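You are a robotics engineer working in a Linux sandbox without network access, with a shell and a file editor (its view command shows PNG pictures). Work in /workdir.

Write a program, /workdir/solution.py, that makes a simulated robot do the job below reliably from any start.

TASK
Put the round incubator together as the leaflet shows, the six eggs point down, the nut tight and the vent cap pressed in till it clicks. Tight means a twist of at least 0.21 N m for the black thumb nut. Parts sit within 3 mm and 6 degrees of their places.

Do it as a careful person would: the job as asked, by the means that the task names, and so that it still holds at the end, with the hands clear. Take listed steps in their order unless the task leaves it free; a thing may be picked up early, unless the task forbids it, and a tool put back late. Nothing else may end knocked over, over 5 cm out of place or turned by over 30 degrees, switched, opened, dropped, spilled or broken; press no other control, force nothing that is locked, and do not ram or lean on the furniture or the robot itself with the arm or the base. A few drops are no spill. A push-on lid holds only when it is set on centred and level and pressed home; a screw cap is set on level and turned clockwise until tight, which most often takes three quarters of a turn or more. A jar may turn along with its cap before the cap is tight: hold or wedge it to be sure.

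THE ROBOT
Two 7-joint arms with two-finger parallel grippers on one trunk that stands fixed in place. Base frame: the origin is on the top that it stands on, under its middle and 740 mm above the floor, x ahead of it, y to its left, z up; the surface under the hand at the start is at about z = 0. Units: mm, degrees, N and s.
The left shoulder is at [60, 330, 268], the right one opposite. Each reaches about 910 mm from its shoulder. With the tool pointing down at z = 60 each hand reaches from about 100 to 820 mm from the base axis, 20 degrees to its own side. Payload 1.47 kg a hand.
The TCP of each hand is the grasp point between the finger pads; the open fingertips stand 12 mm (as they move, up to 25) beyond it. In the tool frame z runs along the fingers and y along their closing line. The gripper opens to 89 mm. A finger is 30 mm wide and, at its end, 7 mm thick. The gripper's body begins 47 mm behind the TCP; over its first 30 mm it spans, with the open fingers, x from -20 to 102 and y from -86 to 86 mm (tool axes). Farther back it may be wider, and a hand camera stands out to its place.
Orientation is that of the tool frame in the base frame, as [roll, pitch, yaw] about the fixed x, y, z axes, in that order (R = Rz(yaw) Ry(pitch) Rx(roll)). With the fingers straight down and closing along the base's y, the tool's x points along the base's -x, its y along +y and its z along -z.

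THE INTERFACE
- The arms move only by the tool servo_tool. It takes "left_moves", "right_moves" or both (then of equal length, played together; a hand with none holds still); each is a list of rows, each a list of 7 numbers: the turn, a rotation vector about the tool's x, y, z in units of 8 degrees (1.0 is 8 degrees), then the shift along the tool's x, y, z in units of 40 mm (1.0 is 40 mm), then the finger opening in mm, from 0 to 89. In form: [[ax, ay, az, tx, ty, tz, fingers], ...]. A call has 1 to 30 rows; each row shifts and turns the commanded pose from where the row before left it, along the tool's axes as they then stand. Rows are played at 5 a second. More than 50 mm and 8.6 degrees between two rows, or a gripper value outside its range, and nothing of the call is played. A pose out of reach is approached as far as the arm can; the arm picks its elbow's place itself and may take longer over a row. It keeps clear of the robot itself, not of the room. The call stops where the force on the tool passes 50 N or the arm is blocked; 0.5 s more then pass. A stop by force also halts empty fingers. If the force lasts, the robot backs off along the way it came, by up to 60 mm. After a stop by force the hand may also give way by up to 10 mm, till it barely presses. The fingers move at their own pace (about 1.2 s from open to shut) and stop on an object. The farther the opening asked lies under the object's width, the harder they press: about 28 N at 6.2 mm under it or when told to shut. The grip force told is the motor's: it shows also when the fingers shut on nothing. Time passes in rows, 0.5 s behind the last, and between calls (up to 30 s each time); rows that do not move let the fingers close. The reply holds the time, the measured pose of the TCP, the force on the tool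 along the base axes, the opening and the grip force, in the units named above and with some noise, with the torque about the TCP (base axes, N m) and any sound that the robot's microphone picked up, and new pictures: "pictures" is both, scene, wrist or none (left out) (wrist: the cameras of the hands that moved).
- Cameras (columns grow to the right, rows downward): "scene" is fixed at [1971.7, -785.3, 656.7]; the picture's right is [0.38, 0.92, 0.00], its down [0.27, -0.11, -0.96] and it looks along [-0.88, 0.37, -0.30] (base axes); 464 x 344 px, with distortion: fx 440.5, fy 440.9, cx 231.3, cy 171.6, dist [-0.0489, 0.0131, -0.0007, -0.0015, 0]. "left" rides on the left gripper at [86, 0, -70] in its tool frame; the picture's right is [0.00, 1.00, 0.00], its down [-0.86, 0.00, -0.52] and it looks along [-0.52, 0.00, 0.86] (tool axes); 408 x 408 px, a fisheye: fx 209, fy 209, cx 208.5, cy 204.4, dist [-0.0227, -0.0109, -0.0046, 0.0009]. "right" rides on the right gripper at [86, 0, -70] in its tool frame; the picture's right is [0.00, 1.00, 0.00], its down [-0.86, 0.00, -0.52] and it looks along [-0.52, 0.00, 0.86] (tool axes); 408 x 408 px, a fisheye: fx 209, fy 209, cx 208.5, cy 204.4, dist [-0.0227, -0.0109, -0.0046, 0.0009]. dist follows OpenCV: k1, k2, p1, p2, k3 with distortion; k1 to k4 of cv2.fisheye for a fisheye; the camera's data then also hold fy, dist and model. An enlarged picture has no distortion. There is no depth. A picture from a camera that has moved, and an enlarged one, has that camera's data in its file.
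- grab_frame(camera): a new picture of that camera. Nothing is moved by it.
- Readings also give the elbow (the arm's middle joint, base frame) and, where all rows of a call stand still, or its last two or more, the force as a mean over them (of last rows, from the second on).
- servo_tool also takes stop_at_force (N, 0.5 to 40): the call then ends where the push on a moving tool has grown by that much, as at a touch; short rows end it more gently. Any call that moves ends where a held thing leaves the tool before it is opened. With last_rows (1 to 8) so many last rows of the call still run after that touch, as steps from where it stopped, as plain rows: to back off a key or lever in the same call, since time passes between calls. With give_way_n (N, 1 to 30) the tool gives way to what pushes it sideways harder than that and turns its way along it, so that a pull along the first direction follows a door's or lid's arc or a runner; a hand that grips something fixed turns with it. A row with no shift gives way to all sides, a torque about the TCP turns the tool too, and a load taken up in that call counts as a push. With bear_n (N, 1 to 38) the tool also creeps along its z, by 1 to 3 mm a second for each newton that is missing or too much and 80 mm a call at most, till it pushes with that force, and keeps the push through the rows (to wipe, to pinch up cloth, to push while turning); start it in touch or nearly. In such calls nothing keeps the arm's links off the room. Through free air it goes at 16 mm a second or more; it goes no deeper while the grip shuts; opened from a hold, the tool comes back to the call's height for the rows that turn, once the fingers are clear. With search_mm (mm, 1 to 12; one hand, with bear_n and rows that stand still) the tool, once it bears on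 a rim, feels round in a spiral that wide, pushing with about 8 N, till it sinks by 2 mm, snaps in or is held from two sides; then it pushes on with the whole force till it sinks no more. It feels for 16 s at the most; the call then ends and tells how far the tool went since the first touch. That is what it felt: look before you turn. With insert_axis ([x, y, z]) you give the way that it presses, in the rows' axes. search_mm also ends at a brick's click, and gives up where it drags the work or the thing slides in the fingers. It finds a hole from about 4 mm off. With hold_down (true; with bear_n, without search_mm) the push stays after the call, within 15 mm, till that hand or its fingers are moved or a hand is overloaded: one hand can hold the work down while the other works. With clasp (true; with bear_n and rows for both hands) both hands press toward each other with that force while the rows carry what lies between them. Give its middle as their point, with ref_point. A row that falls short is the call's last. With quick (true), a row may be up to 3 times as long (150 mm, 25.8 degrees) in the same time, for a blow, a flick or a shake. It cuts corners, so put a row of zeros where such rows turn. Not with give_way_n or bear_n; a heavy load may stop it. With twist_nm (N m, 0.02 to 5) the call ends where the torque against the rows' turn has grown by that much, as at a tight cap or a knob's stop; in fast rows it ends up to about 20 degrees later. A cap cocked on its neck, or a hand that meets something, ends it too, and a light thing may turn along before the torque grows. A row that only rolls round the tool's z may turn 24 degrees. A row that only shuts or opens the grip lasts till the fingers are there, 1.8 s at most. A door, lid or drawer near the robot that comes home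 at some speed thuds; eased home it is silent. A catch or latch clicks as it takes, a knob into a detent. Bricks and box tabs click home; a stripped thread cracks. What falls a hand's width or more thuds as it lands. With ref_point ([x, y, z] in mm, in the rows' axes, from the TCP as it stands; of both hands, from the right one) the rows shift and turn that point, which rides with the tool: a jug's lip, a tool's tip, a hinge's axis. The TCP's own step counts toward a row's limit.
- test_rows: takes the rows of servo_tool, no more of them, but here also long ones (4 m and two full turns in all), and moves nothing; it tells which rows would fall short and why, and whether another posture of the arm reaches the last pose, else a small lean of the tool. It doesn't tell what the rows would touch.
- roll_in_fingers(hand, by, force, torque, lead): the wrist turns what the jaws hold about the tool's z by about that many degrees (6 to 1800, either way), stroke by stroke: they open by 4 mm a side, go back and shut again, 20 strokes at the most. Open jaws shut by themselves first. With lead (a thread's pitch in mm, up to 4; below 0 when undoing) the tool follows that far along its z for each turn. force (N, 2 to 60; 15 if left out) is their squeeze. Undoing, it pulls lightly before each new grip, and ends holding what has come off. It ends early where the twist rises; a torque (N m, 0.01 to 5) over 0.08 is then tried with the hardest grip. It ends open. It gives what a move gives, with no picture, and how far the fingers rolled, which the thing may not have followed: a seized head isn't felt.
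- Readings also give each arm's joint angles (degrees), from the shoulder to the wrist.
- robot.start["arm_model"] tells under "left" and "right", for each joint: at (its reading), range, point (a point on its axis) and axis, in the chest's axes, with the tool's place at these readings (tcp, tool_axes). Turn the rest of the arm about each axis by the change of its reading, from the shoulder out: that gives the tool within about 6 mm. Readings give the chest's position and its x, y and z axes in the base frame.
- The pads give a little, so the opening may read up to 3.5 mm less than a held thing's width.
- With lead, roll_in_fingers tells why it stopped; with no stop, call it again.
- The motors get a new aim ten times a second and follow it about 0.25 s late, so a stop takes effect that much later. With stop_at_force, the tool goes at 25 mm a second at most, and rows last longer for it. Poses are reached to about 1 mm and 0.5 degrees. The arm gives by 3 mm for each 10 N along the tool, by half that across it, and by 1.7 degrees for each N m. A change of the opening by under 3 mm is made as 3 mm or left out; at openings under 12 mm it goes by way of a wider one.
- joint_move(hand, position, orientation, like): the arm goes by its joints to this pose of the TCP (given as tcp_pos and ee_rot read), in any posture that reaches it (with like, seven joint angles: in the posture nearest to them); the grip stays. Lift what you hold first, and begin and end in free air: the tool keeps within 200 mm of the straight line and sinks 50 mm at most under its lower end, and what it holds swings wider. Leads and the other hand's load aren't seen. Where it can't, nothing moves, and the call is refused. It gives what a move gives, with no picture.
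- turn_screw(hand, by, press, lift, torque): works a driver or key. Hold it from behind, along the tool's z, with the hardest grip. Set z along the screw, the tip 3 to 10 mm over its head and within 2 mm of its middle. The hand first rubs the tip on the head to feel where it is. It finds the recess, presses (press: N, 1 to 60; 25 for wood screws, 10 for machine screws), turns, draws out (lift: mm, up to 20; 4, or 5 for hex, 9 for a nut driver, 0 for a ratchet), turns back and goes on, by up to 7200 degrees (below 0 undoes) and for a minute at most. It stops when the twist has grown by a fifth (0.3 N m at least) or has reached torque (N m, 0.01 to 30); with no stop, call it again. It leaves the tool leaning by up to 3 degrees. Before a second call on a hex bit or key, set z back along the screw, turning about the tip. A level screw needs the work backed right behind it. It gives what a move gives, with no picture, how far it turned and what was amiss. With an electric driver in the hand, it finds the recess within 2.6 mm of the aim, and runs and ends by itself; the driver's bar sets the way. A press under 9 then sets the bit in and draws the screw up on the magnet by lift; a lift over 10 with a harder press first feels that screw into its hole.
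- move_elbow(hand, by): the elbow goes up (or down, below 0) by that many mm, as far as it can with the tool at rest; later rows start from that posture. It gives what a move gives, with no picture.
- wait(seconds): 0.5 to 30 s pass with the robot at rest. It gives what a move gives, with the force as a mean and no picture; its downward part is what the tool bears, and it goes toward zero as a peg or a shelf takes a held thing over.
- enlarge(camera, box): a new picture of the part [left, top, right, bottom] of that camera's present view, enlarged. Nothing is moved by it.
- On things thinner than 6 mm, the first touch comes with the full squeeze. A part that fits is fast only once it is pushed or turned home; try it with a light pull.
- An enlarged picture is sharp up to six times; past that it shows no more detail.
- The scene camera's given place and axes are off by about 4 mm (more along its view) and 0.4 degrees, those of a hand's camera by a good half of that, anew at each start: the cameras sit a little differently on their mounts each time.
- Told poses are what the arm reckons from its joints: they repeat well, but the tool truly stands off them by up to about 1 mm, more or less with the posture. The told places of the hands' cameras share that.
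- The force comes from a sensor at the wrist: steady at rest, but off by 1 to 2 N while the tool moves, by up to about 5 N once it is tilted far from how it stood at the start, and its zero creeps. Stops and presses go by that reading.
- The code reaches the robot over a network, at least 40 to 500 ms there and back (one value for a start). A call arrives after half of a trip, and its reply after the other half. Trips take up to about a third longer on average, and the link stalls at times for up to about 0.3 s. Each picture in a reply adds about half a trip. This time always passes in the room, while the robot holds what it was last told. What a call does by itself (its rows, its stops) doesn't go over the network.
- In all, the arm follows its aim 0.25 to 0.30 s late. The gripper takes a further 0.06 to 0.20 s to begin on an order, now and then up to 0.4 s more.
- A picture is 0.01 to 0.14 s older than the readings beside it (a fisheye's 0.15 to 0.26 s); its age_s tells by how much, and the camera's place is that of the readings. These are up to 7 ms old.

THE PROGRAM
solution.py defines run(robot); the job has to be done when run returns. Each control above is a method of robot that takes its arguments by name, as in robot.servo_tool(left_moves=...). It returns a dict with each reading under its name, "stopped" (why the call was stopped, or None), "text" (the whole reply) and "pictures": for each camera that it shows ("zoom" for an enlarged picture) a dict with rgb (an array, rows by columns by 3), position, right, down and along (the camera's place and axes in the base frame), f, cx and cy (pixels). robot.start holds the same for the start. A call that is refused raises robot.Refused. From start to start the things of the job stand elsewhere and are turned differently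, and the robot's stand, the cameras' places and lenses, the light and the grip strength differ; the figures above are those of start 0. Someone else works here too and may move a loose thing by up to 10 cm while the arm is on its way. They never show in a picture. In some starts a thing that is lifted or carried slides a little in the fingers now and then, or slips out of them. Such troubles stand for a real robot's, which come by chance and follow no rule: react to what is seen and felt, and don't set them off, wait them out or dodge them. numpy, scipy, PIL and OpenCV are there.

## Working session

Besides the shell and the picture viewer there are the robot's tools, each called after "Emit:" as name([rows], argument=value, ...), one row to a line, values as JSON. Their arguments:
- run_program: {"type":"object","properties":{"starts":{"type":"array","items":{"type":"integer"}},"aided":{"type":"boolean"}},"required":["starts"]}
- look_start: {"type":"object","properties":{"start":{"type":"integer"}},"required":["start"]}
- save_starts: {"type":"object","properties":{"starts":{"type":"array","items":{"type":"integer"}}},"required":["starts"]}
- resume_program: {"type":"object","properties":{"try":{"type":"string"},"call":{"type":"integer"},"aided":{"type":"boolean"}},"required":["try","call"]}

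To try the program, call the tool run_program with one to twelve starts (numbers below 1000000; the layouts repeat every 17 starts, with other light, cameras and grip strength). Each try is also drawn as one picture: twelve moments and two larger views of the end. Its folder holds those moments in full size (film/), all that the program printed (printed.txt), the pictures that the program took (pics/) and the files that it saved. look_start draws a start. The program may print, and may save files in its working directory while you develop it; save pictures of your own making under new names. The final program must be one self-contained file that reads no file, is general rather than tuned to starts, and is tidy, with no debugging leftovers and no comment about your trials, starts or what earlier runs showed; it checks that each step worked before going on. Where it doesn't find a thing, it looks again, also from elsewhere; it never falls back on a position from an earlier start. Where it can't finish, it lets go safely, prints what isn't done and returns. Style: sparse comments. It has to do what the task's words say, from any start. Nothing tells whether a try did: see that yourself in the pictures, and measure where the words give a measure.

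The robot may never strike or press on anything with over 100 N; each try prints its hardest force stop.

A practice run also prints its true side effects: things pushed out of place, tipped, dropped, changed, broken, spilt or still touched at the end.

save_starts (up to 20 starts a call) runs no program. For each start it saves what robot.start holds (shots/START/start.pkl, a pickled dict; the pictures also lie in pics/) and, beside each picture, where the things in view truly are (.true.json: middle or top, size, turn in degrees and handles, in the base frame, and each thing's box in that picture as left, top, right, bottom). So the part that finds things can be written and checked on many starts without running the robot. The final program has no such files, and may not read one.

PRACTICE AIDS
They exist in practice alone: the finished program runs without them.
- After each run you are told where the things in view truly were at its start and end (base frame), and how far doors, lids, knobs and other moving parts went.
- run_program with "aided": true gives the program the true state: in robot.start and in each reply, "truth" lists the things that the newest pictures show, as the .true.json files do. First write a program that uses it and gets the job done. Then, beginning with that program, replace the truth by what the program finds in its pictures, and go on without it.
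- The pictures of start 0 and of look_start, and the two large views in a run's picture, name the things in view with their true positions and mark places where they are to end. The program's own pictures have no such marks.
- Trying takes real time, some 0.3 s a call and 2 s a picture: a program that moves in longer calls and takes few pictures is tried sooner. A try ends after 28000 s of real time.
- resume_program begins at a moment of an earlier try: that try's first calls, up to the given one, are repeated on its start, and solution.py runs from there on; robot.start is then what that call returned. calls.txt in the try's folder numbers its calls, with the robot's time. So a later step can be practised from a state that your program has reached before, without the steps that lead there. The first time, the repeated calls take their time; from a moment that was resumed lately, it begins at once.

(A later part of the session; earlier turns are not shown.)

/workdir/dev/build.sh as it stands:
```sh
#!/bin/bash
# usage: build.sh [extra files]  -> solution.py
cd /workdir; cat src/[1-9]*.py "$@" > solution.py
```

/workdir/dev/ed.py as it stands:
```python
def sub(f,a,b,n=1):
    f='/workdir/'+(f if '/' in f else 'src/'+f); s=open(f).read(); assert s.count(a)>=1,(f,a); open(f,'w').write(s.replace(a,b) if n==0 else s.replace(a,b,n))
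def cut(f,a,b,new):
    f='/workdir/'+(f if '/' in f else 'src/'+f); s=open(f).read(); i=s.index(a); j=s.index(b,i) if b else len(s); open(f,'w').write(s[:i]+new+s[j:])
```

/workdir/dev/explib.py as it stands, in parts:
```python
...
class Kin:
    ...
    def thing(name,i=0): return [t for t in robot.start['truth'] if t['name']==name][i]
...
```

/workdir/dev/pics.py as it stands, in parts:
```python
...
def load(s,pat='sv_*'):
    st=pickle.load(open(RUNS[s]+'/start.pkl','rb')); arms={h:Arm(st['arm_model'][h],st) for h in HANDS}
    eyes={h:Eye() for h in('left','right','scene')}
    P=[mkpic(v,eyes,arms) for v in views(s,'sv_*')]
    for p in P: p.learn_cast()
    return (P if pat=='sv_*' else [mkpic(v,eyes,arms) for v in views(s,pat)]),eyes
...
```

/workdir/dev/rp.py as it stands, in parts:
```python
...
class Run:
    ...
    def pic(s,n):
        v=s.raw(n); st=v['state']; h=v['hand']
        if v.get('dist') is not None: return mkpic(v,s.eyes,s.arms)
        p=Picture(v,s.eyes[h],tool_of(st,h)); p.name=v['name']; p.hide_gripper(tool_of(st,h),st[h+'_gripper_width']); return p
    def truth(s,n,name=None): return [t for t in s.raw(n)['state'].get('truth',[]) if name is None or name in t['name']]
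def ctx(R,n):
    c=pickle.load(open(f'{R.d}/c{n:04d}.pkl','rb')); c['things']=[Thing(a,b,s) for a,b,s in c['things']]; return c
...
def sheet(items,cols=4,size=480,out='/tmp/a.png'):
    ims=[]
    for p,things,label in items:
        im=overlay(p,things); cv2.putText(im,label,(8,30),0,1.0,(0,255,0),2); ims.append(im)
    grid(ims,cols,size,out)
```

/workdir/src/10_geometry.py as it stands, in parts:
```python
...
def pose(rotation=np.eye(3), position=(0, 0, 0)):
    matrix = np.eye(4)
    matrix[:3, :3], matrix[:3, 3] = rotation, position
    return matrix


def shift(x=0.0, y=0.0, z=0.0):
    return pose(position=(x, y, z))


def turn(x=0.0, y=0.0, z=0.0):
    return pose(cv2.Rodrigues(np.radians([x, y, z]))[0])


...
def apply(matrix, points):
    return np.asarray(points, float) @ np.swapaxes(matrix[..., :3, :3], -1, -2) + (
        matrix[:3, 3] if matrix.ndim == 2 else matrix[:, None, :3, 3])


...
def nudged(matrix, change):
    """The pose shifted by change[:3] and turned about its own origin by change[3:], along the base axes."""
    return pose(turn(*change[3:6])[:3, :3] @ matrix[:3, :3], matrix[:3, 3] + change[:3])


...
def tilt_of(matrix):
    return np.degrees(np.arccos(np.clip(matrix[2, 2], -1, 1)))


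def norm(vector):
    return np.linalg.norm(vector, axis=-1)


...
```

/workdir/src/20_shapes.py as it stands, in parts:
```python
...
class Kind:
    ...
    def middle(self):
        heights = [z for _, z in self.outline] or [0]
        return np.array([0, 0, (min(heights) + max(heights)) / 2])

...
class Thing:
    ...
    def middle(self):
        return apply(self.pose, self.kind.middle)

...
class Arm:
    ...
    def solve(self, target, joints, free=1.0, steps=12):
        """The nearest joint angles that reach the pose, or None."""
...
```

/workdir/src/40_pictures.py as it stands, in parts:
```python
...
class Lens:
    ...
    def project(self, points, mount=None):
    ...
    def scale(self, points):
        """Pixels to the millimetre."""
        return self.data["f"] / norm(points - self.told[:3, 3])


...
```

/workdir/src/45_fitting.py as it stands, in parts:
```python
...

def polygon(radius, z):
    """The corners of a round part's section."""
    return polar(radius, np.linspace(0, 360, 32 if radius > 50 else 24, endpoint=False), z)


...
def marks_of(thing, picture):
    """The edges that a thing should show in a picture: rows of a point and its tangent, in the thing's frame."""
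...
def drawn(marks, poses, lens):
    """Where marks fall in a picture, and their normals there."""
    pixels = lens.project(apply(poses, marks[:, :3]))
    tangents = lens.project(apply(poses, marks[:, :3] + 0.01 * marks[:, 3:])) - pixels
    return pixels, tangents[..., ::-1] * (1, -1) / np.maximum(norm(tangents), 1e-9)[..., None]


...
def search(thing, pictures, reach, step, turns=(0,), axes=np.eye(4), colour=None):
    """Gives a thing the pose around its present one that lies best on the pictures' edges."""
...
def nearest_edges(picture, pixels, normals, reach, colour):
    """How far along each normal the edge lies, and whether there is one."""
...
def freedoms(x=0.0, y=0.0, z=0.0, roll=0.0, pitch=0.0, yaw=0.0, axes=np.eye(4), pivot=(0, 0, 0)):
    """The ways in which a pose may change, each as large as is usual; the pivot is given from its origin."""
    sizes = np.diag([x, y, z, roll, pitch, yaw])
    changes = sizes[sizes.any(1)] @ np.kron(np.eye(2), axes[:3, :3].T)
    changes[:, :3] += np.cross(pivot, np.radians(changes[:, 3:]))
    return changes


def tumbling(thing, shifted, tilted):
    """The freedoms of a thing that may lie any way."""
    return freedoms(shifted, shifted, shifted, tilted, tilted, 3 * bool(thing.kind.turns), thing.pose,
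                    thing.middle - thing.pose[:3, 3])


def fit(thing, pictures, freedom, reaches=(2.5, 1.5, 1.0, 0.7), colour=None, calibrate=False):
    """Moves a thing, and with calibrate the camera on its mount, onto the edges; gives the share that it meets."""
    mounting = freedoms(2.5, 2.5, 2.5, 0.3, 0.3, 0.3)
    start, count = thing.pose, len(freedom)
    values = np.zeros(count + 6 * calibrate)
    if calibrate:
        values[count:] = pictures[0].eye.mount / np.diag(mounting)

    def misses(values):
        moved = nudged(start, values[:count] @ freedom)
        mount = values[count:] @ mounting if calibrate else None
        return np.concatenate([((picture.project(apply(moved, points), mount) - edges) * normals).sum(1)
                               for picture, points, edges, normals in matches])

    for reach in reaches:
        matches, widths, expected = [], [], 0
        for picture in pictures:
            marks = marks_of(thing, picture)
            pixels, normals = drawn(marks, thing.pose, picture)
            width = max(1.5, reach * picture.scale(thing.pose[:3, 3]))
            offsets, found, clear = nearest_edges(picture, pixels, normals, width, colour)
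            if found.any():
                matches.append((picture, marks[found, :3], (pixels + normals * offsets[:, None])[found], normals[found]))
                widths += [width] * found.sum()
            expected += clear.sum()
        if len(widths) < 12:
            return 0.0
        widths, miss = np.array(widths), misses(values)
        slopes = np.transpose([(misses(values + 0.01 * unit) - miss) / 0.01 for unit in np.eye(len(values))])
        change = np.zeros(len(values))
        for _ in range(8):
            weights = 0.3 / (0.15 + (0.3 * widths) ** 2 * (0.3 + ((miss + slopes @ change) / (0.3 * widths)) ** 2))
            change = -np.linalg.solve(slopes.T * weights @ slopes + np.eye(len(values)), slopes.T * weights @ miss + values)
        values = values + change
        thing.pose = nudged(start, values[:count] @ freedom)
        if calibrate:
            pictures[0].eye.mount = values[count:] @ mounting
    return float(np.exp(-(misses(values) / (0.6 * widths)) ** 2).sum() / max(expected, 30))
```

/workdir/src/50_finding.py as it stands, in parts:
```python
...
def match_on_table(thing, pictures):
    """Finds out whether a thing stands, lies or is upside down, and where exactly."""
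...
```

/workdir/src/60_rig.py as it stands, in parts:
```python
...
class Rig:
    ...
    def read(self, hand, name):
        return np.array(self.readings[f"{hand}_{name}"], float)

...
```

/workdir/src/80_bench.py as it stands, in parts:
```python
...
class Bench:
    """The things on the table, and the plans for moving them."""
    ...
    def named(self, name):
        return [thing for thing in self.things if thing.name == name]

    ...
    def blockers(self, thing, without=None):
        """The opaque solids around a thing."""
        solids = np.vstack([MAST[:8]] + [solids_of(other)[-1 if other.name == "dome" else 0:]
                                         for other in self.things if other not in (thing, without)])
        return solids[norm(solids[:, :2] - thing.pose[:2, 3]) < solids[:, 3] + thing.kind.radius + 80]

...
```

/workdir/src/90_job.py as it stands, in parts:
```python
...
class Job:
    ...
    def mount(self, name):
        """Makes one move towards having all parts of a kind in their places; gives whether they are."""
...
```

```bash
cd /workdir/dev; sed -i "s/re.findall(r'calibrate (\\\\w+) \[\\\\d.\]+ /re.findall(r'calibrate (\\\\w+) \\\\[[^\\\\]]*\\\\] /" rp.py; grep -n calibrate rp.py; cat > a8.py <<'E'
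from rp import *
R=Run('054_start171'); print(R.eyes['left'].mount)
ns=[n for n in R.nums if 654<=n<=670]; print(ns)
P=[R.pic(n) for n in ns]; Z=[p for p in P if not p.wide]
print([t for t in R.truth(670,'egg') if t['tilt']>30])
t0=Thing('egg',shift(388.4,283,17.8)@turn(z=0)); c=ctx(R,654); t0.pose=c['pose']
for p in Z:
    t=copy(t0); m=match_on_table(t,[p]); print(p.name,round(m,2),t.middle.round(1),'cam',p.told[:3,3].round(),'along',p.told[:3,2].round(2), p.data['age_s'] if 'age_s' in p.data else '')
t=copy(t0); print(match_on_table(t,Z),t.middle)
m=fit(t,Z,tumbling(t,4,5),(5,4,3,2,1.5,1,.7,.7)); print('free',m,t.middle,tilt_of(t.pose))
items=[(p,[t],p.name) for p in Z]
e=R.eyes['left']; old=e.mount.copy()
m=fit(t,Z,tumbling(t,4,5),(5,4,3,2,1.5,1,.7,.7),calibrate=True); print('cal',m,t.middle,e.mount); e.mount=old
B=[R.pic(n) for n in (60,61,64,65,68,69)]
for z in (0.01,1,4):
  for d in(0,-5,5,-10):
    e.mount=d*np.array([-0.52, 0, 0.86, 0, 0, 0]); b=Thing('base',shift(473,41)@turn(z=89.7))
    m=fit(b,B,freedoms(4,4,z,yaw=3),(6, 5, 4, 3, 2.5, 2, 1.5, 1, 0.7, 0.7),calibrate=True); print(z,d,round(m,2),b.pose[:3,3].round(1),e.mount.round(2))
e.mount=old
sheet(items,4,400)
E
python a8.py
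```

```text
9:        for h,m in re.findall(r'calibrate (\w+) \[[^\]]*\] \[([^\]]*)\]',s.log): s.eyes[h].mount=np.array(m.split(),float)
[  1.3    1.17 -10.61   0.02   0.12  -0.03]
[654, 659, 660, 663, 664, 669, 670]
[{'name': 'hatching egg', 'centre': [414.0, 296.0, 21.0], 'size': [42.0, 42.0, 55.0], 'yaw': -62.0, 'tilt': 84, 'foot_top_z': [-9.0, 51.0]}]
0654 0.81 [412.8 298.   21.1] cam [531. 380. 134.] along [-0.68 -0.45 -0.57] 0.197
0660 0.78 [412.  297.4  21.1] cam [386. 239. 231.] along [ 0.2   0.48 -0.86] 0.201
0664 0.77 [411.3 296.4  21.1] cam [478. 290. 231.] along [-0.51  0.07 -0.86] 0.202
0670 0.77 [411.9 296.7  21.1] cam [404. 364. 230.] along [ 0.06 -0.52 -0.85] 0.179
0.47989762059917035 [411.78 297.    21.11]
free 0.5878987930330217 [411.8  296.94  21.42] 83.11764482279881
cal 0.758681664342405 [411.79 297.03  17.48] [ 1.8   1.93 -6.74  0.26  0.04 -0.11]
0.01 0 0.79 [471.6  41.6  -0. ] [  1.3    1.18 -10.61   0.02   0.12  -0.02]
0.01 -5 0.79 [471.6  41.6  -0. ] [  1.3    1.18 -10.61   0.02   0.12  -0.02]
0.01 5 0.39 [471.9  41.6  -0. ] [-1.11  2.03  0.06  0.18 -0.06 -0.02]
0.01 -10 0.79 [471.6  41.6  -0. ] [  1.3    1.18 -10.61   0.02   0.12  -0.02]
1 0 0.79 [471.6  41.6  -1.6] [ 1.28  1.18 -9.04  0.02  0.12 -0.02]
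1 -5 0.79 [471.6  41.6  -1.6] [ 1.28  1.18 -9.04  0.02  0.12 -0.02]
1 5 0.39 [471.9  41.6  -0. ] [-1.11  2.03  0.06  0.18 -0.06 -0.02]
1 -10 0.79 [471.6  41.6  -1.6] [ 1.28  1.18 -9.04  0.02  0.12 -0.02]
4 0 0.79 [471.6  41.6  -8.1] [ 1.15  1.24 -2.53  0.03  0.15 -0.02]
4 -5 0.79 [471.6  41.6  -8.1] [ 1.15  1.24 -2.53  0.03  0.15 -0.02]
4 5 0.39 [471.9  41.6  -0. ] [-1.1   2.03  0.07  0.18 -0.06 -0.02]
4 -10 0.79 [471.6  41.6  -8.1] [ 1.15  1.24 -2.53  0.03  0.15 -0.02]
```

```bash
cd /workdir/dev; cat > a9.py <<'E'
import re,glob,pickle,numpy as np
rows=[]
for d in sorted(glob.glob('/workdir/runs/0[2-5]*')):
    try: L=open(d+'/log.txt').read().split('\n')
    except: continue
    for i,l in enumerate(L):
        m=re.search(r'#(\d+)   measure (egg|pot|cap|nut|dome|carousel) \[([^\]]*)\] \[([^\]]*)\] tilt ([\d.]+)',l)
        if m and any('lower' in x for x in L[max(0,i-4):i]):
            n=int(m[1]); p=np.array(m[4].split(),float)
            try: st=pickle.load(open(f'{d}/p{n:04d}.pkl','rb'))['state']
            except: continue
            T=[t for t in st.get('truth',[]) if m[2] in t['name'] and 'holder' not in t['name'] and (m[2]!='egg' or 'hatching' in t['name'])]
            if not T: continue
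            t=min(T,key=lambda t:np.linalg.norm(np.array(t['centre'][:2])-p[:2]))
            rows.append((m[2],float(m[5]),t['tilt'],t['centre'][2],d[-12:],n,m[3]))
for k in('egg','pot','cap','nut','dome','carousel'):
    r=[x for x in rows if x[0]==k]; e=np.array([x[1] for x in r if x[2]<=1])
    print(k,len(r),'est tilt when true<=1: pct50/90/99/max',np.percentile(e,[50,90,99,100]).round(1))
    for x in r:
        if x[2]>1 or x[1]>3.5: print('   ',x)
E
python a9.py
```

```text
egg 355 est tilt when true<=1: pct50/90/99/max [1.4 2.7 4.4 4.9]
    ('egg', 3.7, 0, 73.0, 's/029_start0', 247, '0.88 0.84')
    ('egg', 4.0, 0, 73.0, '/041_start12', 321, '0.94 0.87')
    ('egg', 3.6, 0, 73.0, '/041_start12', 343, '0.95 0.94')
    ('egg', 4.9, 0, 73.0, '/041_start12', 367, '0.84 0.84')
    ('egg', 4.6, 0, 73.0, '/041_start14', 381, '0.91 0.9 ')
    ('egg', 5.0, 6, 74.0, 's/041_start5', 338, '0.94 0.93')
    ('egg', 84.0, 84, 20.0, 's/048_start1', 408, '0.93 0.93')
    ('egg', 80.7, 84, 21.0, 's/048_start1', 420, '0.95 0.95')
    ('egg', 84.0, 84, 21.0, 's/048_start1', 426, '0.93 0.93')
    ('egg', 81.4, 84, 21.0, 's/048_start1', 438, '0.95 0.95')
    ('egg', 81.1, 84, 21.0, 's/048_start1', 456, '0.95 0.95')
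    ('egg', 84.0, 84, 21.0, 's/048_start1', 462, '0.93 0.93')
    ('egg', 81.2, 84, 21.0, 's/048_start1', 474, '0.95 0.95')
    ('egg', 84.0, 84, 21.0, 's/048_start1', 480, '0.9 0.9')
    ('egg', 4.6, 0, 73.0, '/048_start12', 344, '0.9 0.9')
    ('egg', 104.7, 99, 21.0, '/048_start12', 366, '0.2 0.9')
    ('egg', 5.0, 180, 27.0, '/048_start12', 504, '0.4  0.66')
    ('egg', 1.8, 180, 27.0, '/048_start12', 592, '0.6 0.6')
    ('egg', 6.8, 179, 76.0, '/048_start12', 656, '0.77 0.78')
    ('egg', 4.4, 0, 31.0, 's/048_start6', 297, '0.85 0.85')
    ('egg', 3.6, 0, 73.0, 's/048_start6', 396, '0.92 0.92')
    ('egg', 4.4, 0, 73.0, '/049_start12', 354, '0.84 0.84')
    ('egg', 6.6, 8, 74.0, '049_start175', 324, '0.92 0.94')
    ('egg', 3.9, 0, 73.0, '054_start170', 283, '0.87 0.89')
    ('egg', 3.9, 0, 73.0, '054_start170', 304, '0.9  0.91')
    ('egg', 6.5, 8, 74.0, '054_start171', 402, '0.92 0.91')
    ('egg', 3.6, 0, 73.0, '054_start173', 326, '0.84 0.86')
pot 206 est tilt when true<=1: pct50/90/99/max [0.2 0.5 1.1 1.7]
cap 78 est tilt when true<=1: pct50/90/99/max [0.  0.3 2.1 2.2]
nut 111 est tilt when true<=1: pct50/90/99/max [0.  1.  1.9 2.4]
dome 43 est tilt when true<=1: pct50/90/99/max [0.  0.2 0.5 0.5]
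carousel 89 est tilt when true<=1: pct50/90/99/max [0.  0.2 0.3 0.3]
```

```bash
cd /workdir; python - <<'E'
import sys; sys.path.insert(0,'dev')
from ed import *
cut('45_fitting.py','def fit(thing',None,'''def fit(thing, pictures, freedom, reaches=(2.5, 1.5, 1.0, 0.7), colour=None, calibrate=False):
    """Moves a thing, and with calibrate the camera on its mount, onto the edges; gives the share that it meets."""
    mounting = freedoms(2.5, 2.5, 2.5, 0.3, 0.3, 0.3)
    start, count = thing.pose, len(freedom)
    # Close views from different postures of the arm may each be off by a little.
    loose = [picture for picture in pictures if not picture.wide and len(pictures) > 1 and not calibrate]
    values = np.zeros(count + 6 * calibrate + 2 * len(loose))
    if calibrate:
        values[count:] = pictures[0].eye.mount / np.diag(mounting)

    def slack(picture, values):
        if picture not in loose:
            return 0
        return SLACK * picture.scale(start[:3, 3]) * values[count:].reshape(-1, 2)[loose.index(picture)]

    def misses(values):
        moved = nudged(start, values[:count] @ freedom)
        mount = values[count:] @ mounting if calibrate else None
        return np.concatenate([((picture.project(apply(moved, points), mount) + slack(picture, values) - edges) * normals).sum(1)
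                               for picture, points, edges, normals in matches])

    for reach in reaches:
        matches, widths, expected = [], [], 0
        for picture in pictures:
            marks = marks_of(thing, picture)
            pixels, normals = drawn(marks, thing.pose, picture)
            pixels += slack(picture, values)
            width = max(1.5, reach * picture.scale(thing.pose[:3, 3]))
            offsets, found, clear = nearest_edges(picture, pixels, normals, width, colour)
            if found.any():
                matches.append((picture, marks[found, :3], (pixels + normals * offsets[:, None])[found], normals[found]))
                widths += [width] * found.sum()
            expected += clear.sum()
        if len(widths) < 12:
            return 0.0
        widths, miss = np.array(widths), misses(values)
        slopes = np.transpose([(misses(values + 0.01 * unit) - miss) / 0.01 for unit in np.eye(len(values))])
        change = np.zeros(len(values))
        for _ in range(8):
            weights = 0.3 / (0.15 + (0.3 * widths) ** 2 * (0.3 + ((miss + slopes @ change) / (0.3 * widths)) ** 2))
            change = -np.linalg.solve(slopes.T * weights @ slopes + np.eye(len(values)), slopes.T * weights @ miss + values)
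        values = values + change
        thing.pose = nudged(start, values[:count] @ freedom)
        if calibrate:
            pictures[0].eye.mount = values[count:] @ mounting
    return float(np.exp(-(misses(values) / (0.6 * widths)) ** 2).sum() / max(expected, 30))
''')
sub('45_fitting.py','def polygon(radius','SLACK = 0.5         # how far the views from different postures of an arm disagree\n\n\ndef polygon(radius')
E
dev/build.sh; cat dev/lib.py; cd dev; ls ../runs/*/b0*.pkl; cat > a10.py <<'E'
from rp import *
import lib
def axis(p): return np.degrees(p[:2,2]).round(1)
for d in sorted(glob.glob('/workdir/runs/0[4-5]*/b0*.pkl')):
    c=pickle.load(open(d,'rb'))
    if c['name']!='egg': continue
    n=int(d[-8:-4]); R=Run(d[:-10]); ns=[k for k in R.nums if n-18<=k<=n][-6:]
    P=[R.pic(k) for k in ns]; Z=[p for p in P if not p.wide]
    b=Bench(None); b.things=[Thing(*x) for x in c['things']]
    T={tuple(t['centre']):t for k in ns for t in R.truth(k,'hatching egg') if 'holder' not in t['name'] and 60<t['centre'][2]<120}
    print(d[-24:],len(Z))
    for t in T.values():
        me=min(b.named('egg'),key=lambda x:norm(x.middle-t['centre']))
        if t['tilt']>20 and t['tilt']<170: continue
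        line=f"  {t['centre']} tilt {t['tilt']:3d}: "
        for s in(0.01,0.3,0.6):
            fit.__globals__['SLACK']=s
            for p in Z: p.blockers=b.blockers(me)
            e=Thing('egg',shift(*t['centre'][:2],46)); m=fit(e,Z,tumbling(e,1.5,5),(4,3,2,1.5,1,.7,.7))
            f=Thing('egg',shift(*t['centre'][:2],103.5)@turn(x=180)); k=fit(f,Z,tumbling(e,1.5,5),(4,3,2,1.5,1,.7,.7))
            line+=f"| {m:.2f} {tilt_of(e.pose):4.1f} z{e.middle[2]:.1f} inv {k:.2f} z{f.middle[2]:.1f} "
        print(line)
E
python a10.py
```

```text
import glob as _g
for _f in sorted(_g.glob('/workdir/src/[1-9]*.py')): exec(compile(open(_f).read(),_f,'exec'))
np.set_printoptions(precision=2,suppress=True,linewidth=200)
../runs/029_start2/b0227.pkl
../runs/031_start15/b0267.pkl
../runs/041_start12/b0528.pkl
../runs/041_start16/b0518.pkl
../runs/048_start12/b0672.pkl
../runs/048_start12/b0724.pkl
../runs/048_start12/b0789.pkl
../runs/048_start12/b0841.pkl
../runs/048_start12/b0893.pkl
../runs/049_start170/b0306.pkl
../runs/049_start170/b0508.pkl
../runs/049_start170/b0561.pkl
../runs/049_start170/b0661.pkl
../runs/049_start170/b0713.pkl
../runs/049_start175/b0281.pkl
../runs/049_start175/b0340.pkl
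../runs/049_start176/b0164.pkl
../runs/049_start176/b0216.pkl
../runs/053_start175/b0076.pkl
../runs/053_start175/b0132.pkl
../runs/053_start175/b0401.pkl
../runs/053_start175/b0454.pkl
../runs/053_start175/b0506.pkl
../runs/053_start175/b0558.pkl
../runs/053_start175/b0610.pkl
../runs/054_start171/b0418.pkl
ns/041_start12/b0528.pkl 3
  [510.0, 94.0, 73.0] tilt   0: | 0.60  2.2 z70.0 inv 0.59 z72.6 | 0.86  1.1 z69.9 inv 0.77 z73.6 | 0.89  1.2 z70.0 inv 0.81 z74.3 
  [538.0, 44.0, 73.0] tilt   0: | 0.52  2.5 z70.9 inv 0.60 z74.3 | 0.84  0.5 z70.0 inv 0.76 z73.7 | 0.86  0.5 z69.9 inv 0.77 z73.4 
  [421.0, 45.0, 73.0] tilt   0: | 0.56  4.8 z69.5 inv 0.59 z72.6 | 0.91  1.7 z70.3 inv 0.74 z74.1 | 0.91  1.6 z70.5 inv 0.71 z74.2 
  [451.0, 96.0, 73.0] tilt   0: | 0.51  6.2 z71.2 inv 0.57 z74.5 | 0.81  2.3 z70.4 inv 0.77 z74.3 | 0.85  1.1 z70.4 inv 0.81 z74.4 
  [451.0, -5.0, 73.0] tilt   0: | 0.59  3.9 z70.6 inv 0.66 z74.7 | 0.86  2.0 z70.2 inv 0.74 z74.4 | 0.87  1.7 z70.3 inv 0.72 z73.9 
ns/048_start12/b0672.pkl 3
  [510.0, 94.0, 73.0] tilt   0: | 0.79  2.8 z72.8 inv 0.77 z77.4 | 0.90  1.9 z72.8 inv 0.83 z77.3 | 0.90  1.0 z73.0 inv 0.83 z77.2 
  [539.0, 44.0, 73.0] tilt   0: | 0.82  0.7 z72.5 inv 0.78 z75.9 | 0.90  0.2 z72.6 inv 0.76 z75.9 | 0.89  0.2 z72.6 inv 0.79 z76.4 
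  [422.0, 45.0, 73.0] tilt   0: | 0.76  1.0 z72.5 inv 0.68 z76.6 | 0.85  0.3 z72.7 inv 0.70 z76.6 | 0.85  0.4 z72.9 inv 0.72 z76.8 
  [452.0, 95.0, 73.0] tilt   0: | 0.77  3.7 z72.2 inv 0.66 z75.7 | 0.85  3.2 z72.6 inv 0.73 z76.2 | 0.86  2.6 z72.8 inv 0.73 z76.5 
  [451.0, -6.0, 73.0] tilt   0: | 0.79  1.0 z72.6 inv 0.74 z77.0 | 0.85  1.1 z72.7 inv 0.79 z77.1 | 0.85  1.2 z72.8 inv 0.78 z77.2 
  [509.0, -6.0, 76.0] tilt 179: | 0.64  3.7 z71.8 inv 0.89 z75.2 | 0.68  4.2 z71.6 inv 0.93 z75.3 | 0.67  4.3 z71.8 inv 0.93 z75.4 
ns/048_start12/b0724.pkl 3
  [510.0, 94.0, 73.0] tilt   0: | 0.88  1.5 z72.7 inv 0.83 z77.2 | 0.90  1.3 z72.8 inv 0.85 z77.2 | 0.91  1.5 z72.9 inv 0.85 z77.3 
  [539.0, 44.0, 73.0] tilt   0: | 0.86  0.9 z72.6 inv 0.77 z76.2 | 0.88  0.7 z72.7 inv 0.78 z76.2 | 0.88  0.7 z72.7 inv 0.78 z76.4 
  [422.0, 45.0, 73.0] tilt   0: | 0.79  1.6 z72.7 inv 0.69 z76.8 | 0.86  0.5 z72.9 inv 0.71 z76.6 | 0.86  0.2 z73.0 inv 0.72 z76.7 
  [452.0, 95.0, 73.0] tilt   0: | 0.86  2.9 z72.7 inv 0.72 z76.2 | 0.87  2.4 z72.8 inv 0.73 z76.4 | 0.86  1.9 z73.0 inv 0.74 z76.6 
  [451.0, -6.0, 73.0] tilt   0: | 0.82  1.8 z73.0 inv 0.80 z77.1 | 0.86  1.1 z73.0 inv 0.82 z77.1 | 0.85  0.9 z73.0 inv 0.82 z77.0 
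  [509.0, -6.0, 76.0] tilt 179: | 0.65  3.8 z72.1 inv 0.85 z75.5 | 0.68  3.9 z72.0 inv 0.93 z75.5 | 0.69  2.9 z71.9 inv 0.93 z75.5 
ns/048_start12/b0789.pkl 3
  [510.0, 94.0, 73.0] tilt   0: | 0.85  4.0 z72.4 inv 0.80 z77.3 | 0.91  2.1 z72.7 inv 0.83 z77.3 | 0.90  1.5 z72.8 inv 0.84 z77.3 
  [539.0, 44.0, 73.0] tilt   0: | 0.82  1.2 z72.3 inv 0.73 z75.9 | 0.89  0.1 z72.6 inv 0.77 z76.0 | 0.89  0.2 z72.6 inv 0.77 z76.3 
  [422.0, 45.0, 73.0] tilt   0: | 0.79  0.9 z72.8 inv 0.68 z76.9 | 0.87  0.3 z72.9 inv 0.71 z76.6 | 0.88  0.3 z72.9 inv 0.72 z76.7 
  [452.0, 95.0, 73.0] tilt   0: | 0.85  2.8 z72.7 inv 0.74 z76.3 | 0.87  2.4 z72.8 inv 0.74 z76.4 | 0.87  2.2 z72.8 inv 0.74 z76.4 
  [451.0, -6.0, 73.0] tilt   0: | 0.75  2.6 z72.7 inv 0.74 z76.1 | 0.85  1.2 z72.7 inv 0.81 z77.1 | 0.86  1.1 z72.8 inv 0.81 z76.9 
  [509.0, -6.0, 76.0] tilt 179: | 0.61  5.2 z72.3 inv 0.82 z75.5 | 0.69  3.3 z71.7 inv 0.93 z75.3 | 0.70  3.1 z71.7 inv 0.93 z75.4 
ns/048_start12/b0841.pkl 3
  [510.0, 94.0, 73.0] tilt   0: | 0.80  3.7 z72.7 inv 0.76 z77.5 | 0.88  2.1 z72.8 inv 0.84 z77.4 | 0.89  1.2 z73.0 inv 0.85 z77.4 
  [539.0, 44.0, 73.0] tilt   0: | 0.82  1.1 z72.5 inv 0.79 z75.9 | 0.88  0.3 z72.6 inv 0.75 z76.1 | 0.87  0.1 z72.6 inv 0.79 z76.4 
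  [422.0, 45.0, 73.0] tilt   0: | 0.80  0.5 z72.6 inv 0.69 z76.5 | 0.86  0.2 z72.8 inv 0.72 z76.4 | 0.87  0.3 z72.9 inv 0.71 z76.7 
  [452.0, 95.0, 73.0] tilt   0: | 0.78  4.0 z72.4 inv 0.67 z75.8 | 0.84  2.8 z72.6 inv 0.71 z76.2 | 0.85  2.5 z72.9 inv 0.73 z76.5 
  [451.0, -6.0, 73.0] tilt   0: | 0.84  1.7 z72.6 inv 0.80 z77.1 | 0.85  1.7 z72.8 inv 0.82 z77.2 | 0.85  1.6 z72.8 inv 0.82 z77.1 
  [509.0, -6.0, 76.0] tilt 179: | 0.66  4.0 z71.8 inv 0.90 z75.3 | 0.69  3.7 z71.5 inv 0.93 z75.3 | 0.70  3.9 z71.6 inv 0.93 z75.3 
ns/048_start12/b0893.pkl 3
  [510.0, 94.0, 73.0] tilt   0: | 0.81  3.4 z72.6 inv 0.79 z77.2 | 0.87  2.8 z72.7 inv 0.83 z77.3 | 0.90  1.8 z72.8 inv 0.84 z77.2 
  [539.0, 44.0, 73.0] tilt   0: | 0.80  0.8 z72.3 inv 0.77 z75.6 | 0.89  0.1 z72.5 inv 0.76 z75.8 | 0.89  0.1 z72.5 inv 0.79 z76.3 
  [422.0, 45.0, 73.0] tilt   0: | 0.81  0.9 z72.5 inv 0.69 z76.5 | 0.86  0.6 z72.7 inv 0.71 z76.5 | 0.87  0.1 z72.9 inv 0.72 z76.5 
  [452.0, 95.0, 73.0] tilt   0: | 0.83  3.3 z72.3 inv 0.69 z75.9 | 0.85  3.1 z72.6 inv 0.72 z76.2 | 0.86  2.5 z72.8 inv 0.72 z76.4 
  [451.0, -6.0, 73.0] tilt   0: | 0.86  1.4 z72.8 inv 0.80 z77.1 | 0.85  1.3 z72.8 inv 0.79 z77.1 | 0.85  1.2 z72.8 inv 0.81 z77.0 
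  [509.0, -6.0, 76.0] tilt 179: | 0.65  4.3 z72.0 inv 0.88 z75.3 | 0.69  3.3 z71.5 inv 0.92 z75.3 | 0.70  3.3 z71.6 inv 0.92 z75.3 
s/049_start170/b0306.pkl 3
  [478.0, -44.0, 73.0] tilt   0: | 0.75  0.6 z73.4 inv 0.76 z77.4 | 0.89  1.2 z73.0 inv 0.83 z76.9 | 0.90  1.2 z72.9 inv 0.83 z76.6 
s/049_start170/b0508.pkl 3
  [478.0, -44.0, 73.0] tilt   0: | 0.80  1.0 z73.2 inv 0.81 z77.2 | 0.91  1.1 z73.0 inv 0.83 z76.8 | 0.92  1.3 z73.0 inv 0.84 z76.6 
  [391.0, 6.0, 73.0] tilt   0: | 0.82  1.5 z73.2 inv 0.78 z77.3 | 0.91  1.2 z73.0 inv 0.82 z77.2 | 0.92  1.1 z72.9 inv 0.86 z77.0 
  [391.0, -94.0, 73.0] tilt   1: | 0.73  1.3 z73.3 inv 0.73 z77.3 | 0.86  0.8 z73.1 inv 0.75 z76.1 | 0.88  0.8 z73.1 inv 0.76 z76.1 
  [362.0, -45.0, 73.0] tilt   0: | 0.82  0.6 z72.8 inv 0.73 z76.5 | 0.88  0.4 z72.8 inv 0.75 z76.7 | 0.88  0.4 z72.8 inv 0.76 z76.5 
  [449.0, -94.0, 73.0] tilt   1: | 0.80  4.0 z72.9 inv 0.75 z76.4 | 0.91  2.0 z73.2 inv 0.83 z77.1 | 0.91  1.8 z73.3 inv 0.84 z77.2 
s/049_start170/b0561.pkl 3
  [478.0, -44.0, 73.0] tilt   0: | 0.75  0.7 z73.5 inv 0.75 z77.0 | 0.86  0.1 z73.4 inv 0.80 z77.0 | 0.87  0.1 z73.4 inv 0.81 z76.8 
  [391.0, 6.0, 73.0] tilt   0: | 0.73  0.6 z73.2 inv 0.67 z76.0 | 0.86  1.6 z73.0 inv 0.74 z75.6 | 0.87  1.4 z72.9 inv 0.76 z75.2 
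  [391.0, -94.0, 73.0] tilt   1: | 0.77  1.1 z73.2 inv 0.74 z76.9 | 0.87  0.2 z73.3 inv 0.79 z77.1 | 0.87  0.4 z73.2 inv 0.80 z76.9 
  [362.0, -45.0, 73.0] tilt   0: | 0.64  3.7 z73.5 inv 0.62 z77.8 | 0.87  2.1 z73.1 inv 0.73 z77.1 | 0.86  1.1 z73.0 inv 0.73 z76.9 
  [449.0, -94.0, 73.0] tilt   1: | 0.78  2.7 z73.4 inv 0.64 z76.9 | 0.87  0.7 z73.6 inv 0.71 z77.0 | 0.87  0.7 z73.6 inv 0.75 z77.3 
s/049_start170/b0661.pkl 3
  [478.0, -44.0, 73.0] tilt   0: | 0.79  0.4 z73.2 inv 0.77 z76.6 | 0.87  0.2 z73.4 inv 0.80 z77.0 | 0.87  0.2 z73.4 inv 0.81 z76.9 
  [391.0, 6.0, 73.0] tilt   0: | 0.74  1.0 z73.4 inv 0.67 z76.1 | 0.83  1.4 z73.1 inv 0.70 z76.3 | 0.84  1.2 z73.0 inv 0.70 z76.2 
  [391.0, -94.0, 73.0] tilt   1: | 0.71  3.9 z73.1 inv 0.74 z76.4 | 0.87  0.2 z73.4 inv 0.83 z77.3 | 0.87  0.5 z73.3 inv 0.81 z77.1 
  [362.0, -45.0, 73.0] tilt   0: | 0.59  3.5 z73.6 inv 0.61 z77.8 | 0.89  1.8 z73.2 inv 0.73 z77.1 | 0.87  0.9 z73.1 inv 0.74 z77.0 
  [449.0, -94.0, 73.0] tilt   1: | 0.68  2.9 z73.3 inv 0.61 z76.2 | 0.87  0.3 z73.6 inv 0.71 z77.0 | 0.87  0.3 z73.6 inv 0.73 z77.3 
s/049_start170/b0713.pkl 3
  [478.0, -44.0, 73.0] tilt   0: | 0.74  1.0 z73.4 inv 0.76 z76.7 | 0.86  0.0 z73.3 inv 0.80 z76.8 | 0.86  0.0 z73.3 inv 0.80 z76.7 
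  [391.0, 6.0, 73.0] tilt   0: | 0.73  0.7 z73.0 inv 0.67 z75.8 | 0.85  1.6 z72.9 inv 0.68 z75.8 | 0.84  0.9 z72.9 inv 0.69 z75.9 
  [391.0, -94.0, 73.0] tilt   1: | 0.78  0.9 z72.9 inv 0.75 z76.6 | 0.88  0.7 z73.2 inv 0.82 z77.2 | 0.89  0.7 z73.2 inv 0.82 z77.1 
  [362.0, -45.0, 73.0] tilt   0: | 0.63  3.8 z73.2 inv 0.63 z77.7 | 0.88  2.6 z73.0 inv 0.74 z77.0 | 0.88  2.1 z73.0 inv 0.75 z76.8 
  [449.0, -94.0, 73.0] tilt   1: | 0.79  2.7 z73.3 inv 0.65 z76.4 | 0.89  1.0 z73.4 inv 0.72 z76.8 | 0.89  0.7 z73.5 inv 0.74 z77.1 
s/049_start175/b0281.pkl 3
  [451.0, -5.0, 73.0] tilt   0: | 0.88  1.1 z73.3 inv 0.81 z77.4 | 0.91  1.3 z73.0 inv 0.85 z77.3 | 0.93  1.5 z72.9 inv 0.85 z76.7 
  [451.0, 95.0, 73.0] tilt   0: | 0.87  0.3 z72.9 inv 0.76 z76.7 | 0.88  0.3 z72.9 inv 0.78 z76.5 | 0.89  0.2 z72.7 inv 0.75 z76.2 
s/049_start175/b0340.pkl 3
  [451.0, -5.0, 73.0] tilt   0: | 0.83  0.7 z73.3 inv 0.80 z77.8 | 0.86  1.2 z73.1 inv 0.81 z77.6 | 0.89  1.7 z73.0 inv 0.81 z77.4 
  [451.0, 95.0, 73.0] tilt   0: | 0.81  3.0 z73.4 inv 0.73 z76.9 | 0.84  0.7 z73.2 inv 0.75 z76.8 | 0.85  1.0 z73.0 inv 0.75 z76.3 
  [509.0, -5.0, 74.0] tilt   8: | 0.86  5.3 z73.5 inv 0.70 z76.8 | 0.91  6.5 z73.3 inv 0.71 z77.0 | 0.92  6.8 z73.1 inv 0.72 z77.0 
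  [509.0, 95.0, 73.0] tilt   0: | 0.88  1.9 z73.3 inv 0.80 z77.1 | 0.89  1.9 z73.2 inv 0.82 z77.0 | 0.89  1.9 z73.1 inv 0.83 z77.1 
s/053_start175/b0076.pkl 3
  [451.0, 94.0, 73.0] tilt   0: | 0.68  5.0 z69.1 inv 0.64 z72.1 | 0.90  0.3 z69.2 inv 0.73 z72.7 | 0.90  0.3 z69.3 inv 0.75 z73.2 
s/053_start175/b0132.pkl 3
  [451.0, 94.0, 73.0] tilt   0: | 0.58  4.1 z69.5 inv 0.60 z71.8 | 0.85  0.4 z69.0 inv 0.73 z72.6 | 0.88  0.1 z69.1 inv 0.76 z73.0 
  [509.0, 95.0, 73.0] tilt   0: | 0.59  3.8 z69.7 inv 0.60 z73.8 | 0.84  3.3 z69.1 inv 0.81 z73.7 | 0.88  1.6 z69.3 inv 0.82 z73.8 
s/053_start175/b0401.pkl 3
  [422.0, 45.0, 73.0] tilt   0: | 0.37  1.7 z73.4 inv 0.29 z76.1 | 0.40  1.2 z73.4 inv 0.42 z77.1 | 0.60  0.7 z74.3 inv 0.69 z77.8 
  [451.0, 94.0, 73.0] tilt   0: | 0.48  1.9 z73.9 inv 0.46 z75.3 | 0.47 11.7 z73.4 inv 0.72 z76.7 | 0.76  2.3 z74.0 inv 0.81 z77.2 
  [538.0, 45.0, 73.0] tilt   0: | 0.50  1.3 z73.9 inv 0.48 z76.3 | 0.50  1.9 z73.7 inv 0.59 z76.3 | 0.84  1.9 z74.0 inv 0.78 z76.8 
  [509.0, 95.0, 73.0] tilt   0: | 0.53  2.2 z74.3 inv 0.37 z74.5 | 0.55  2.6 z74.3 inv 0.57 z77.8 | 0.78  4.3 z73.9 inv 0.74 z78.2 
s/053_start175/b0454.pkl 3
  [422.0, 45.0, 73.0] tilt   0: | 0.57  1.9 z69.9 inv 0.63 z74.2 | 0.89  2.6 z69.3 inv 0.74 z73.3 | 0.90  2.3 z69.4 inv 0.75 z73.2 
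  [451.0, 94.0, 73.0] tilt   0: | 0.63  6.1 z69.1 inv 0.63 z71.9 | 0.88  0.7 z69.1 inv 0.75 z72.6 | 0.89  0.2 z69.2 inv 0.77 z73.1 
  [538.0, 45.0, 73.0] tilt   0: | 0.65  2.2 z68.9 inv 0.72 z72.2 | 0.87  0.8 z69.0 inv 0.76 z72.7 | 0.88  1.2 z69.0 inv 0.77 z73.0 
  [509.0, 95.0, 73.0] tilt   0: | 0.60  2.3 z69.6 inv 0.65 z74.2 | 0.87  2.5 z69.3 inv 0.82 z74.0 | 0.90  1.4 z69.5 inv 0.83 z73.6 
s/053_start175/b0506.pkl 3
  [422.0, 45.0, 73.0] tilt   0: | 0.56  1.8 z69.8 inv 0.63 z74.1 | 0.89  2.3 z69.1 inv 0.75 z73.2 | 0.90  2.0 z69.3 inv 0.76 z73.2 
  [451.0, 94.0, 73.0] tilt   0: | 0.68  5.4 z68.7 inv 0.66 z71.8 | 0.89  0.2 z69.0 inv 0.74 z72.5 | 0.89  0.2 z69.2 inv 0.77 z73.1 
  [538.0, 45.0, 73.0] tilt   0: | 0.63  1.9 z68.4 inv 0.68 z71.6 | 0.88  1.5 z68.8 inv 0.80 z72.5 | 0.89  1.4 z68.9 inv 0.78 z72.9 
  [509.0, 95.0, 73.0] tilt   0: | 0.62  3.3 z69.6 inv 0.65 z73.9 | 0.86  3.4 z69.0 inv 0.82 z73.7 | 0.89  2.1 z69.3 inv 0.84 z73.4 
s/053_start175/b0558.pkl 3
  [422.0, 45.0, 73.0] tilt   0: | 0.55  2.1 z69.8 inv 0.61 z74.4 | 0.90  2.2 z69.3 inv 0.79 z73.2 | 0.90  0.7 z69.3 inv 0.79 z73.1 
  [451.0, 94.0, 73.0] tilt   0: | 0.64  4.5 z69.1 inv 0.68 z72.0 | 0.86  0.2 z69.1 inv 0.75 z72.7 | 0.86  0.1 z69.2 inv 0.77 z73.3 
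  [538.0, 45.0, 73.0] tilt   0: | 0.66  2.0 z68.5 inv 0.71 z71.8 | 0.86  0.5 z68.8 inv 0.78 z72.5 | 0.88  0.9 z68.9 inv 0.78 z72.9 
  [509.0, 95.0, 73.0] tilt   0: | 0.61  4.3 z69.9 inv 0.65 z74.2 | 0.88  2.7 z69.1 inv 0.83 z73.8 | 0.89  1.8 z69.3 inv 0.84 z73.8 
s/053_start175/b0610.pkl 3
  [422.0, 45.0, 73.0] tilt   0: | 0.56  2.4 z70.0 inv 0.63 z74.0 | 0.89  2.4 z69.1 inv 0.75 z73.2 | 0.90  2.1 z69.3 inv 0.75 z73.1 
  [451.0, 94.0, 73.0] tilt   0: | 0.64  6.6 z68.8 inv 0.63 z72.0 | 0.86  0.2 z69.0 inv 0.72 z72.6 | 0.85  0.3 z69.1 inv 0.75 z73.1 
  [538.0, 45.0, 73.0] tilt   0: | 0.64  2.2 z68.5 inv 0.69 z71.8 | 0.88  0.3 z68.8 inv 0.77 z72.5 | 0.89  0.7 z68.9 inv 0.77 z72.8 
  [509.0, 95.0, 73.0] tilt   0: | 0.59  3.2 z69.7 inv 0.62 z74.0 | 0.87  2.8 z69.2 inv 0.81 z73.7 | 0.89  2.1 z69.3 inv 0.82 z73.8 
s/054_start171/b0418.pkl 3
  [446.0, 90.0, 74.0] tilt   8: | 0.82  7.4 z74.1 inv 0.73 z78.3 | 0.88  7.5 z74.0 inv 0.72 z77.4 | 0.88  7.5 z74.0 inv 0.74 z76.8 
```

```bash
cd /workdir; python - <<'E'
import re,glob,numpy as np
base=[]
for f in sorted(glob.glob('runs/0[3-5]*/printed.txt')):
    for m in re.findall(r'\[([-\d.\s]+)\]',open(f).read()):
        v=np.array(m.split(),float)
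        if len(v)<7 or v[0]!=0 or v[1]!=0: continue
        b=v[1:5]; base.append(b.std(ddof=1)); w=v[5:]-b.mean(); p=(w[1:]+w[:-1])/2
        print(f[5:-12],len(w),'best pair %.2f'%p.max(),w.round(2))
print('noise',np.sqrt(np.mean(np.square(base))))
E
```

```text
041_start12 3 best pair 0.34 [0.17 0.31 0.36]
041_start14 7 best pair 0.32 [0.18 0.2  0.22 0.28 0.36 0.3  0.34]
041_start15 4 best pair 0.37 [0.25 0.28 0.34 0.41]
041_start16 6 best pair 0.36 [0.18 0.2  0.24 0.29 0.36 0.37]
041_start3 8 best pair 0.36 [0.2  0.21 0.28 0.21 0.29 0.41 0.3  0.43]
041_start5 14 best pair 0.34 [0.32 0.22 0.31 0.32 0.34 0.32 0.32 0.24 0.22 0.18 0.18 0.12 0.22 0.42]
041_start8 6 best pair 0.43 [0.32 0.34 0.4  0.46 0.4  0.47]
047_start6 6 best pair 0.43 [0.18 0.24 0.36 0.29 0.4  0.46]
048_start1 8 best pair 0.39 [0.03 0.2  0.22 0.22 0.25 0.35 0.4  0.38]
048_start12 4 best pair 0.28 [0.12 0.18 0.26 0.3 ]
048_start15 3 best pair 0.40 [0.22 0.4  0.4 ]
048_start6 5 best pair 0.39 [0.21 0.24 0.26 0.37 0.41]
049_start12 6 best pair 0.36 [0.18 0.27 0.23 0.27 0.35 0.37]
049_start170 6 best pair 0.35 [0.19 0.26 0.29 0.28 0.32 0.38]
049_start171 18 best pair 0.04 [ 0.01  0.04  0.03  0.04  0.03  0.05  0.04  0.04  0.03  0.04  0.03  0.04
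  0.02  0.03  0.03 -0.    0.05  0.02]
049_start175 2 best pair 0.33 [0.32 0.34]
049_start176 5 best pair 0.32 [0.25 0.18 0.22 0.32 0.32]
054_start170 6 best pair 0.35 [0.13 0.22 0.18 0.26 0.35 0.35]
054_start171 18 best pair 0.34 [ 0.08 -0.04  0.14  0.23  0.23  0.25  0.29  0.38  0.31  0.27  0.25  0.23
  0.21  0.19  0.15  0.12  0.14  0.29]
054_start171 15 best pair 0.36 [0.12 0.08 0.25 0.36 0.28 0.26 0.31 0.23 0.24 0.16 0.14 0.04 0.18 0.3
 0.43]
054_start172 7 best pair 0.36 [0.1  0.12 0.24 0.16 0.24 0.34 0.38]
054_start173 11 best pair 0.28 [0.13 0.18 0.26 0.19 0.18 0.16 0.1  0.01 0.16 0.28 0.29]
054_start174 9 best pair 0.39 [0.14 0.09 0.23 0.23 0.3  0.26 0.33 0.37 0.41]
noise 0.052973195299980305
```

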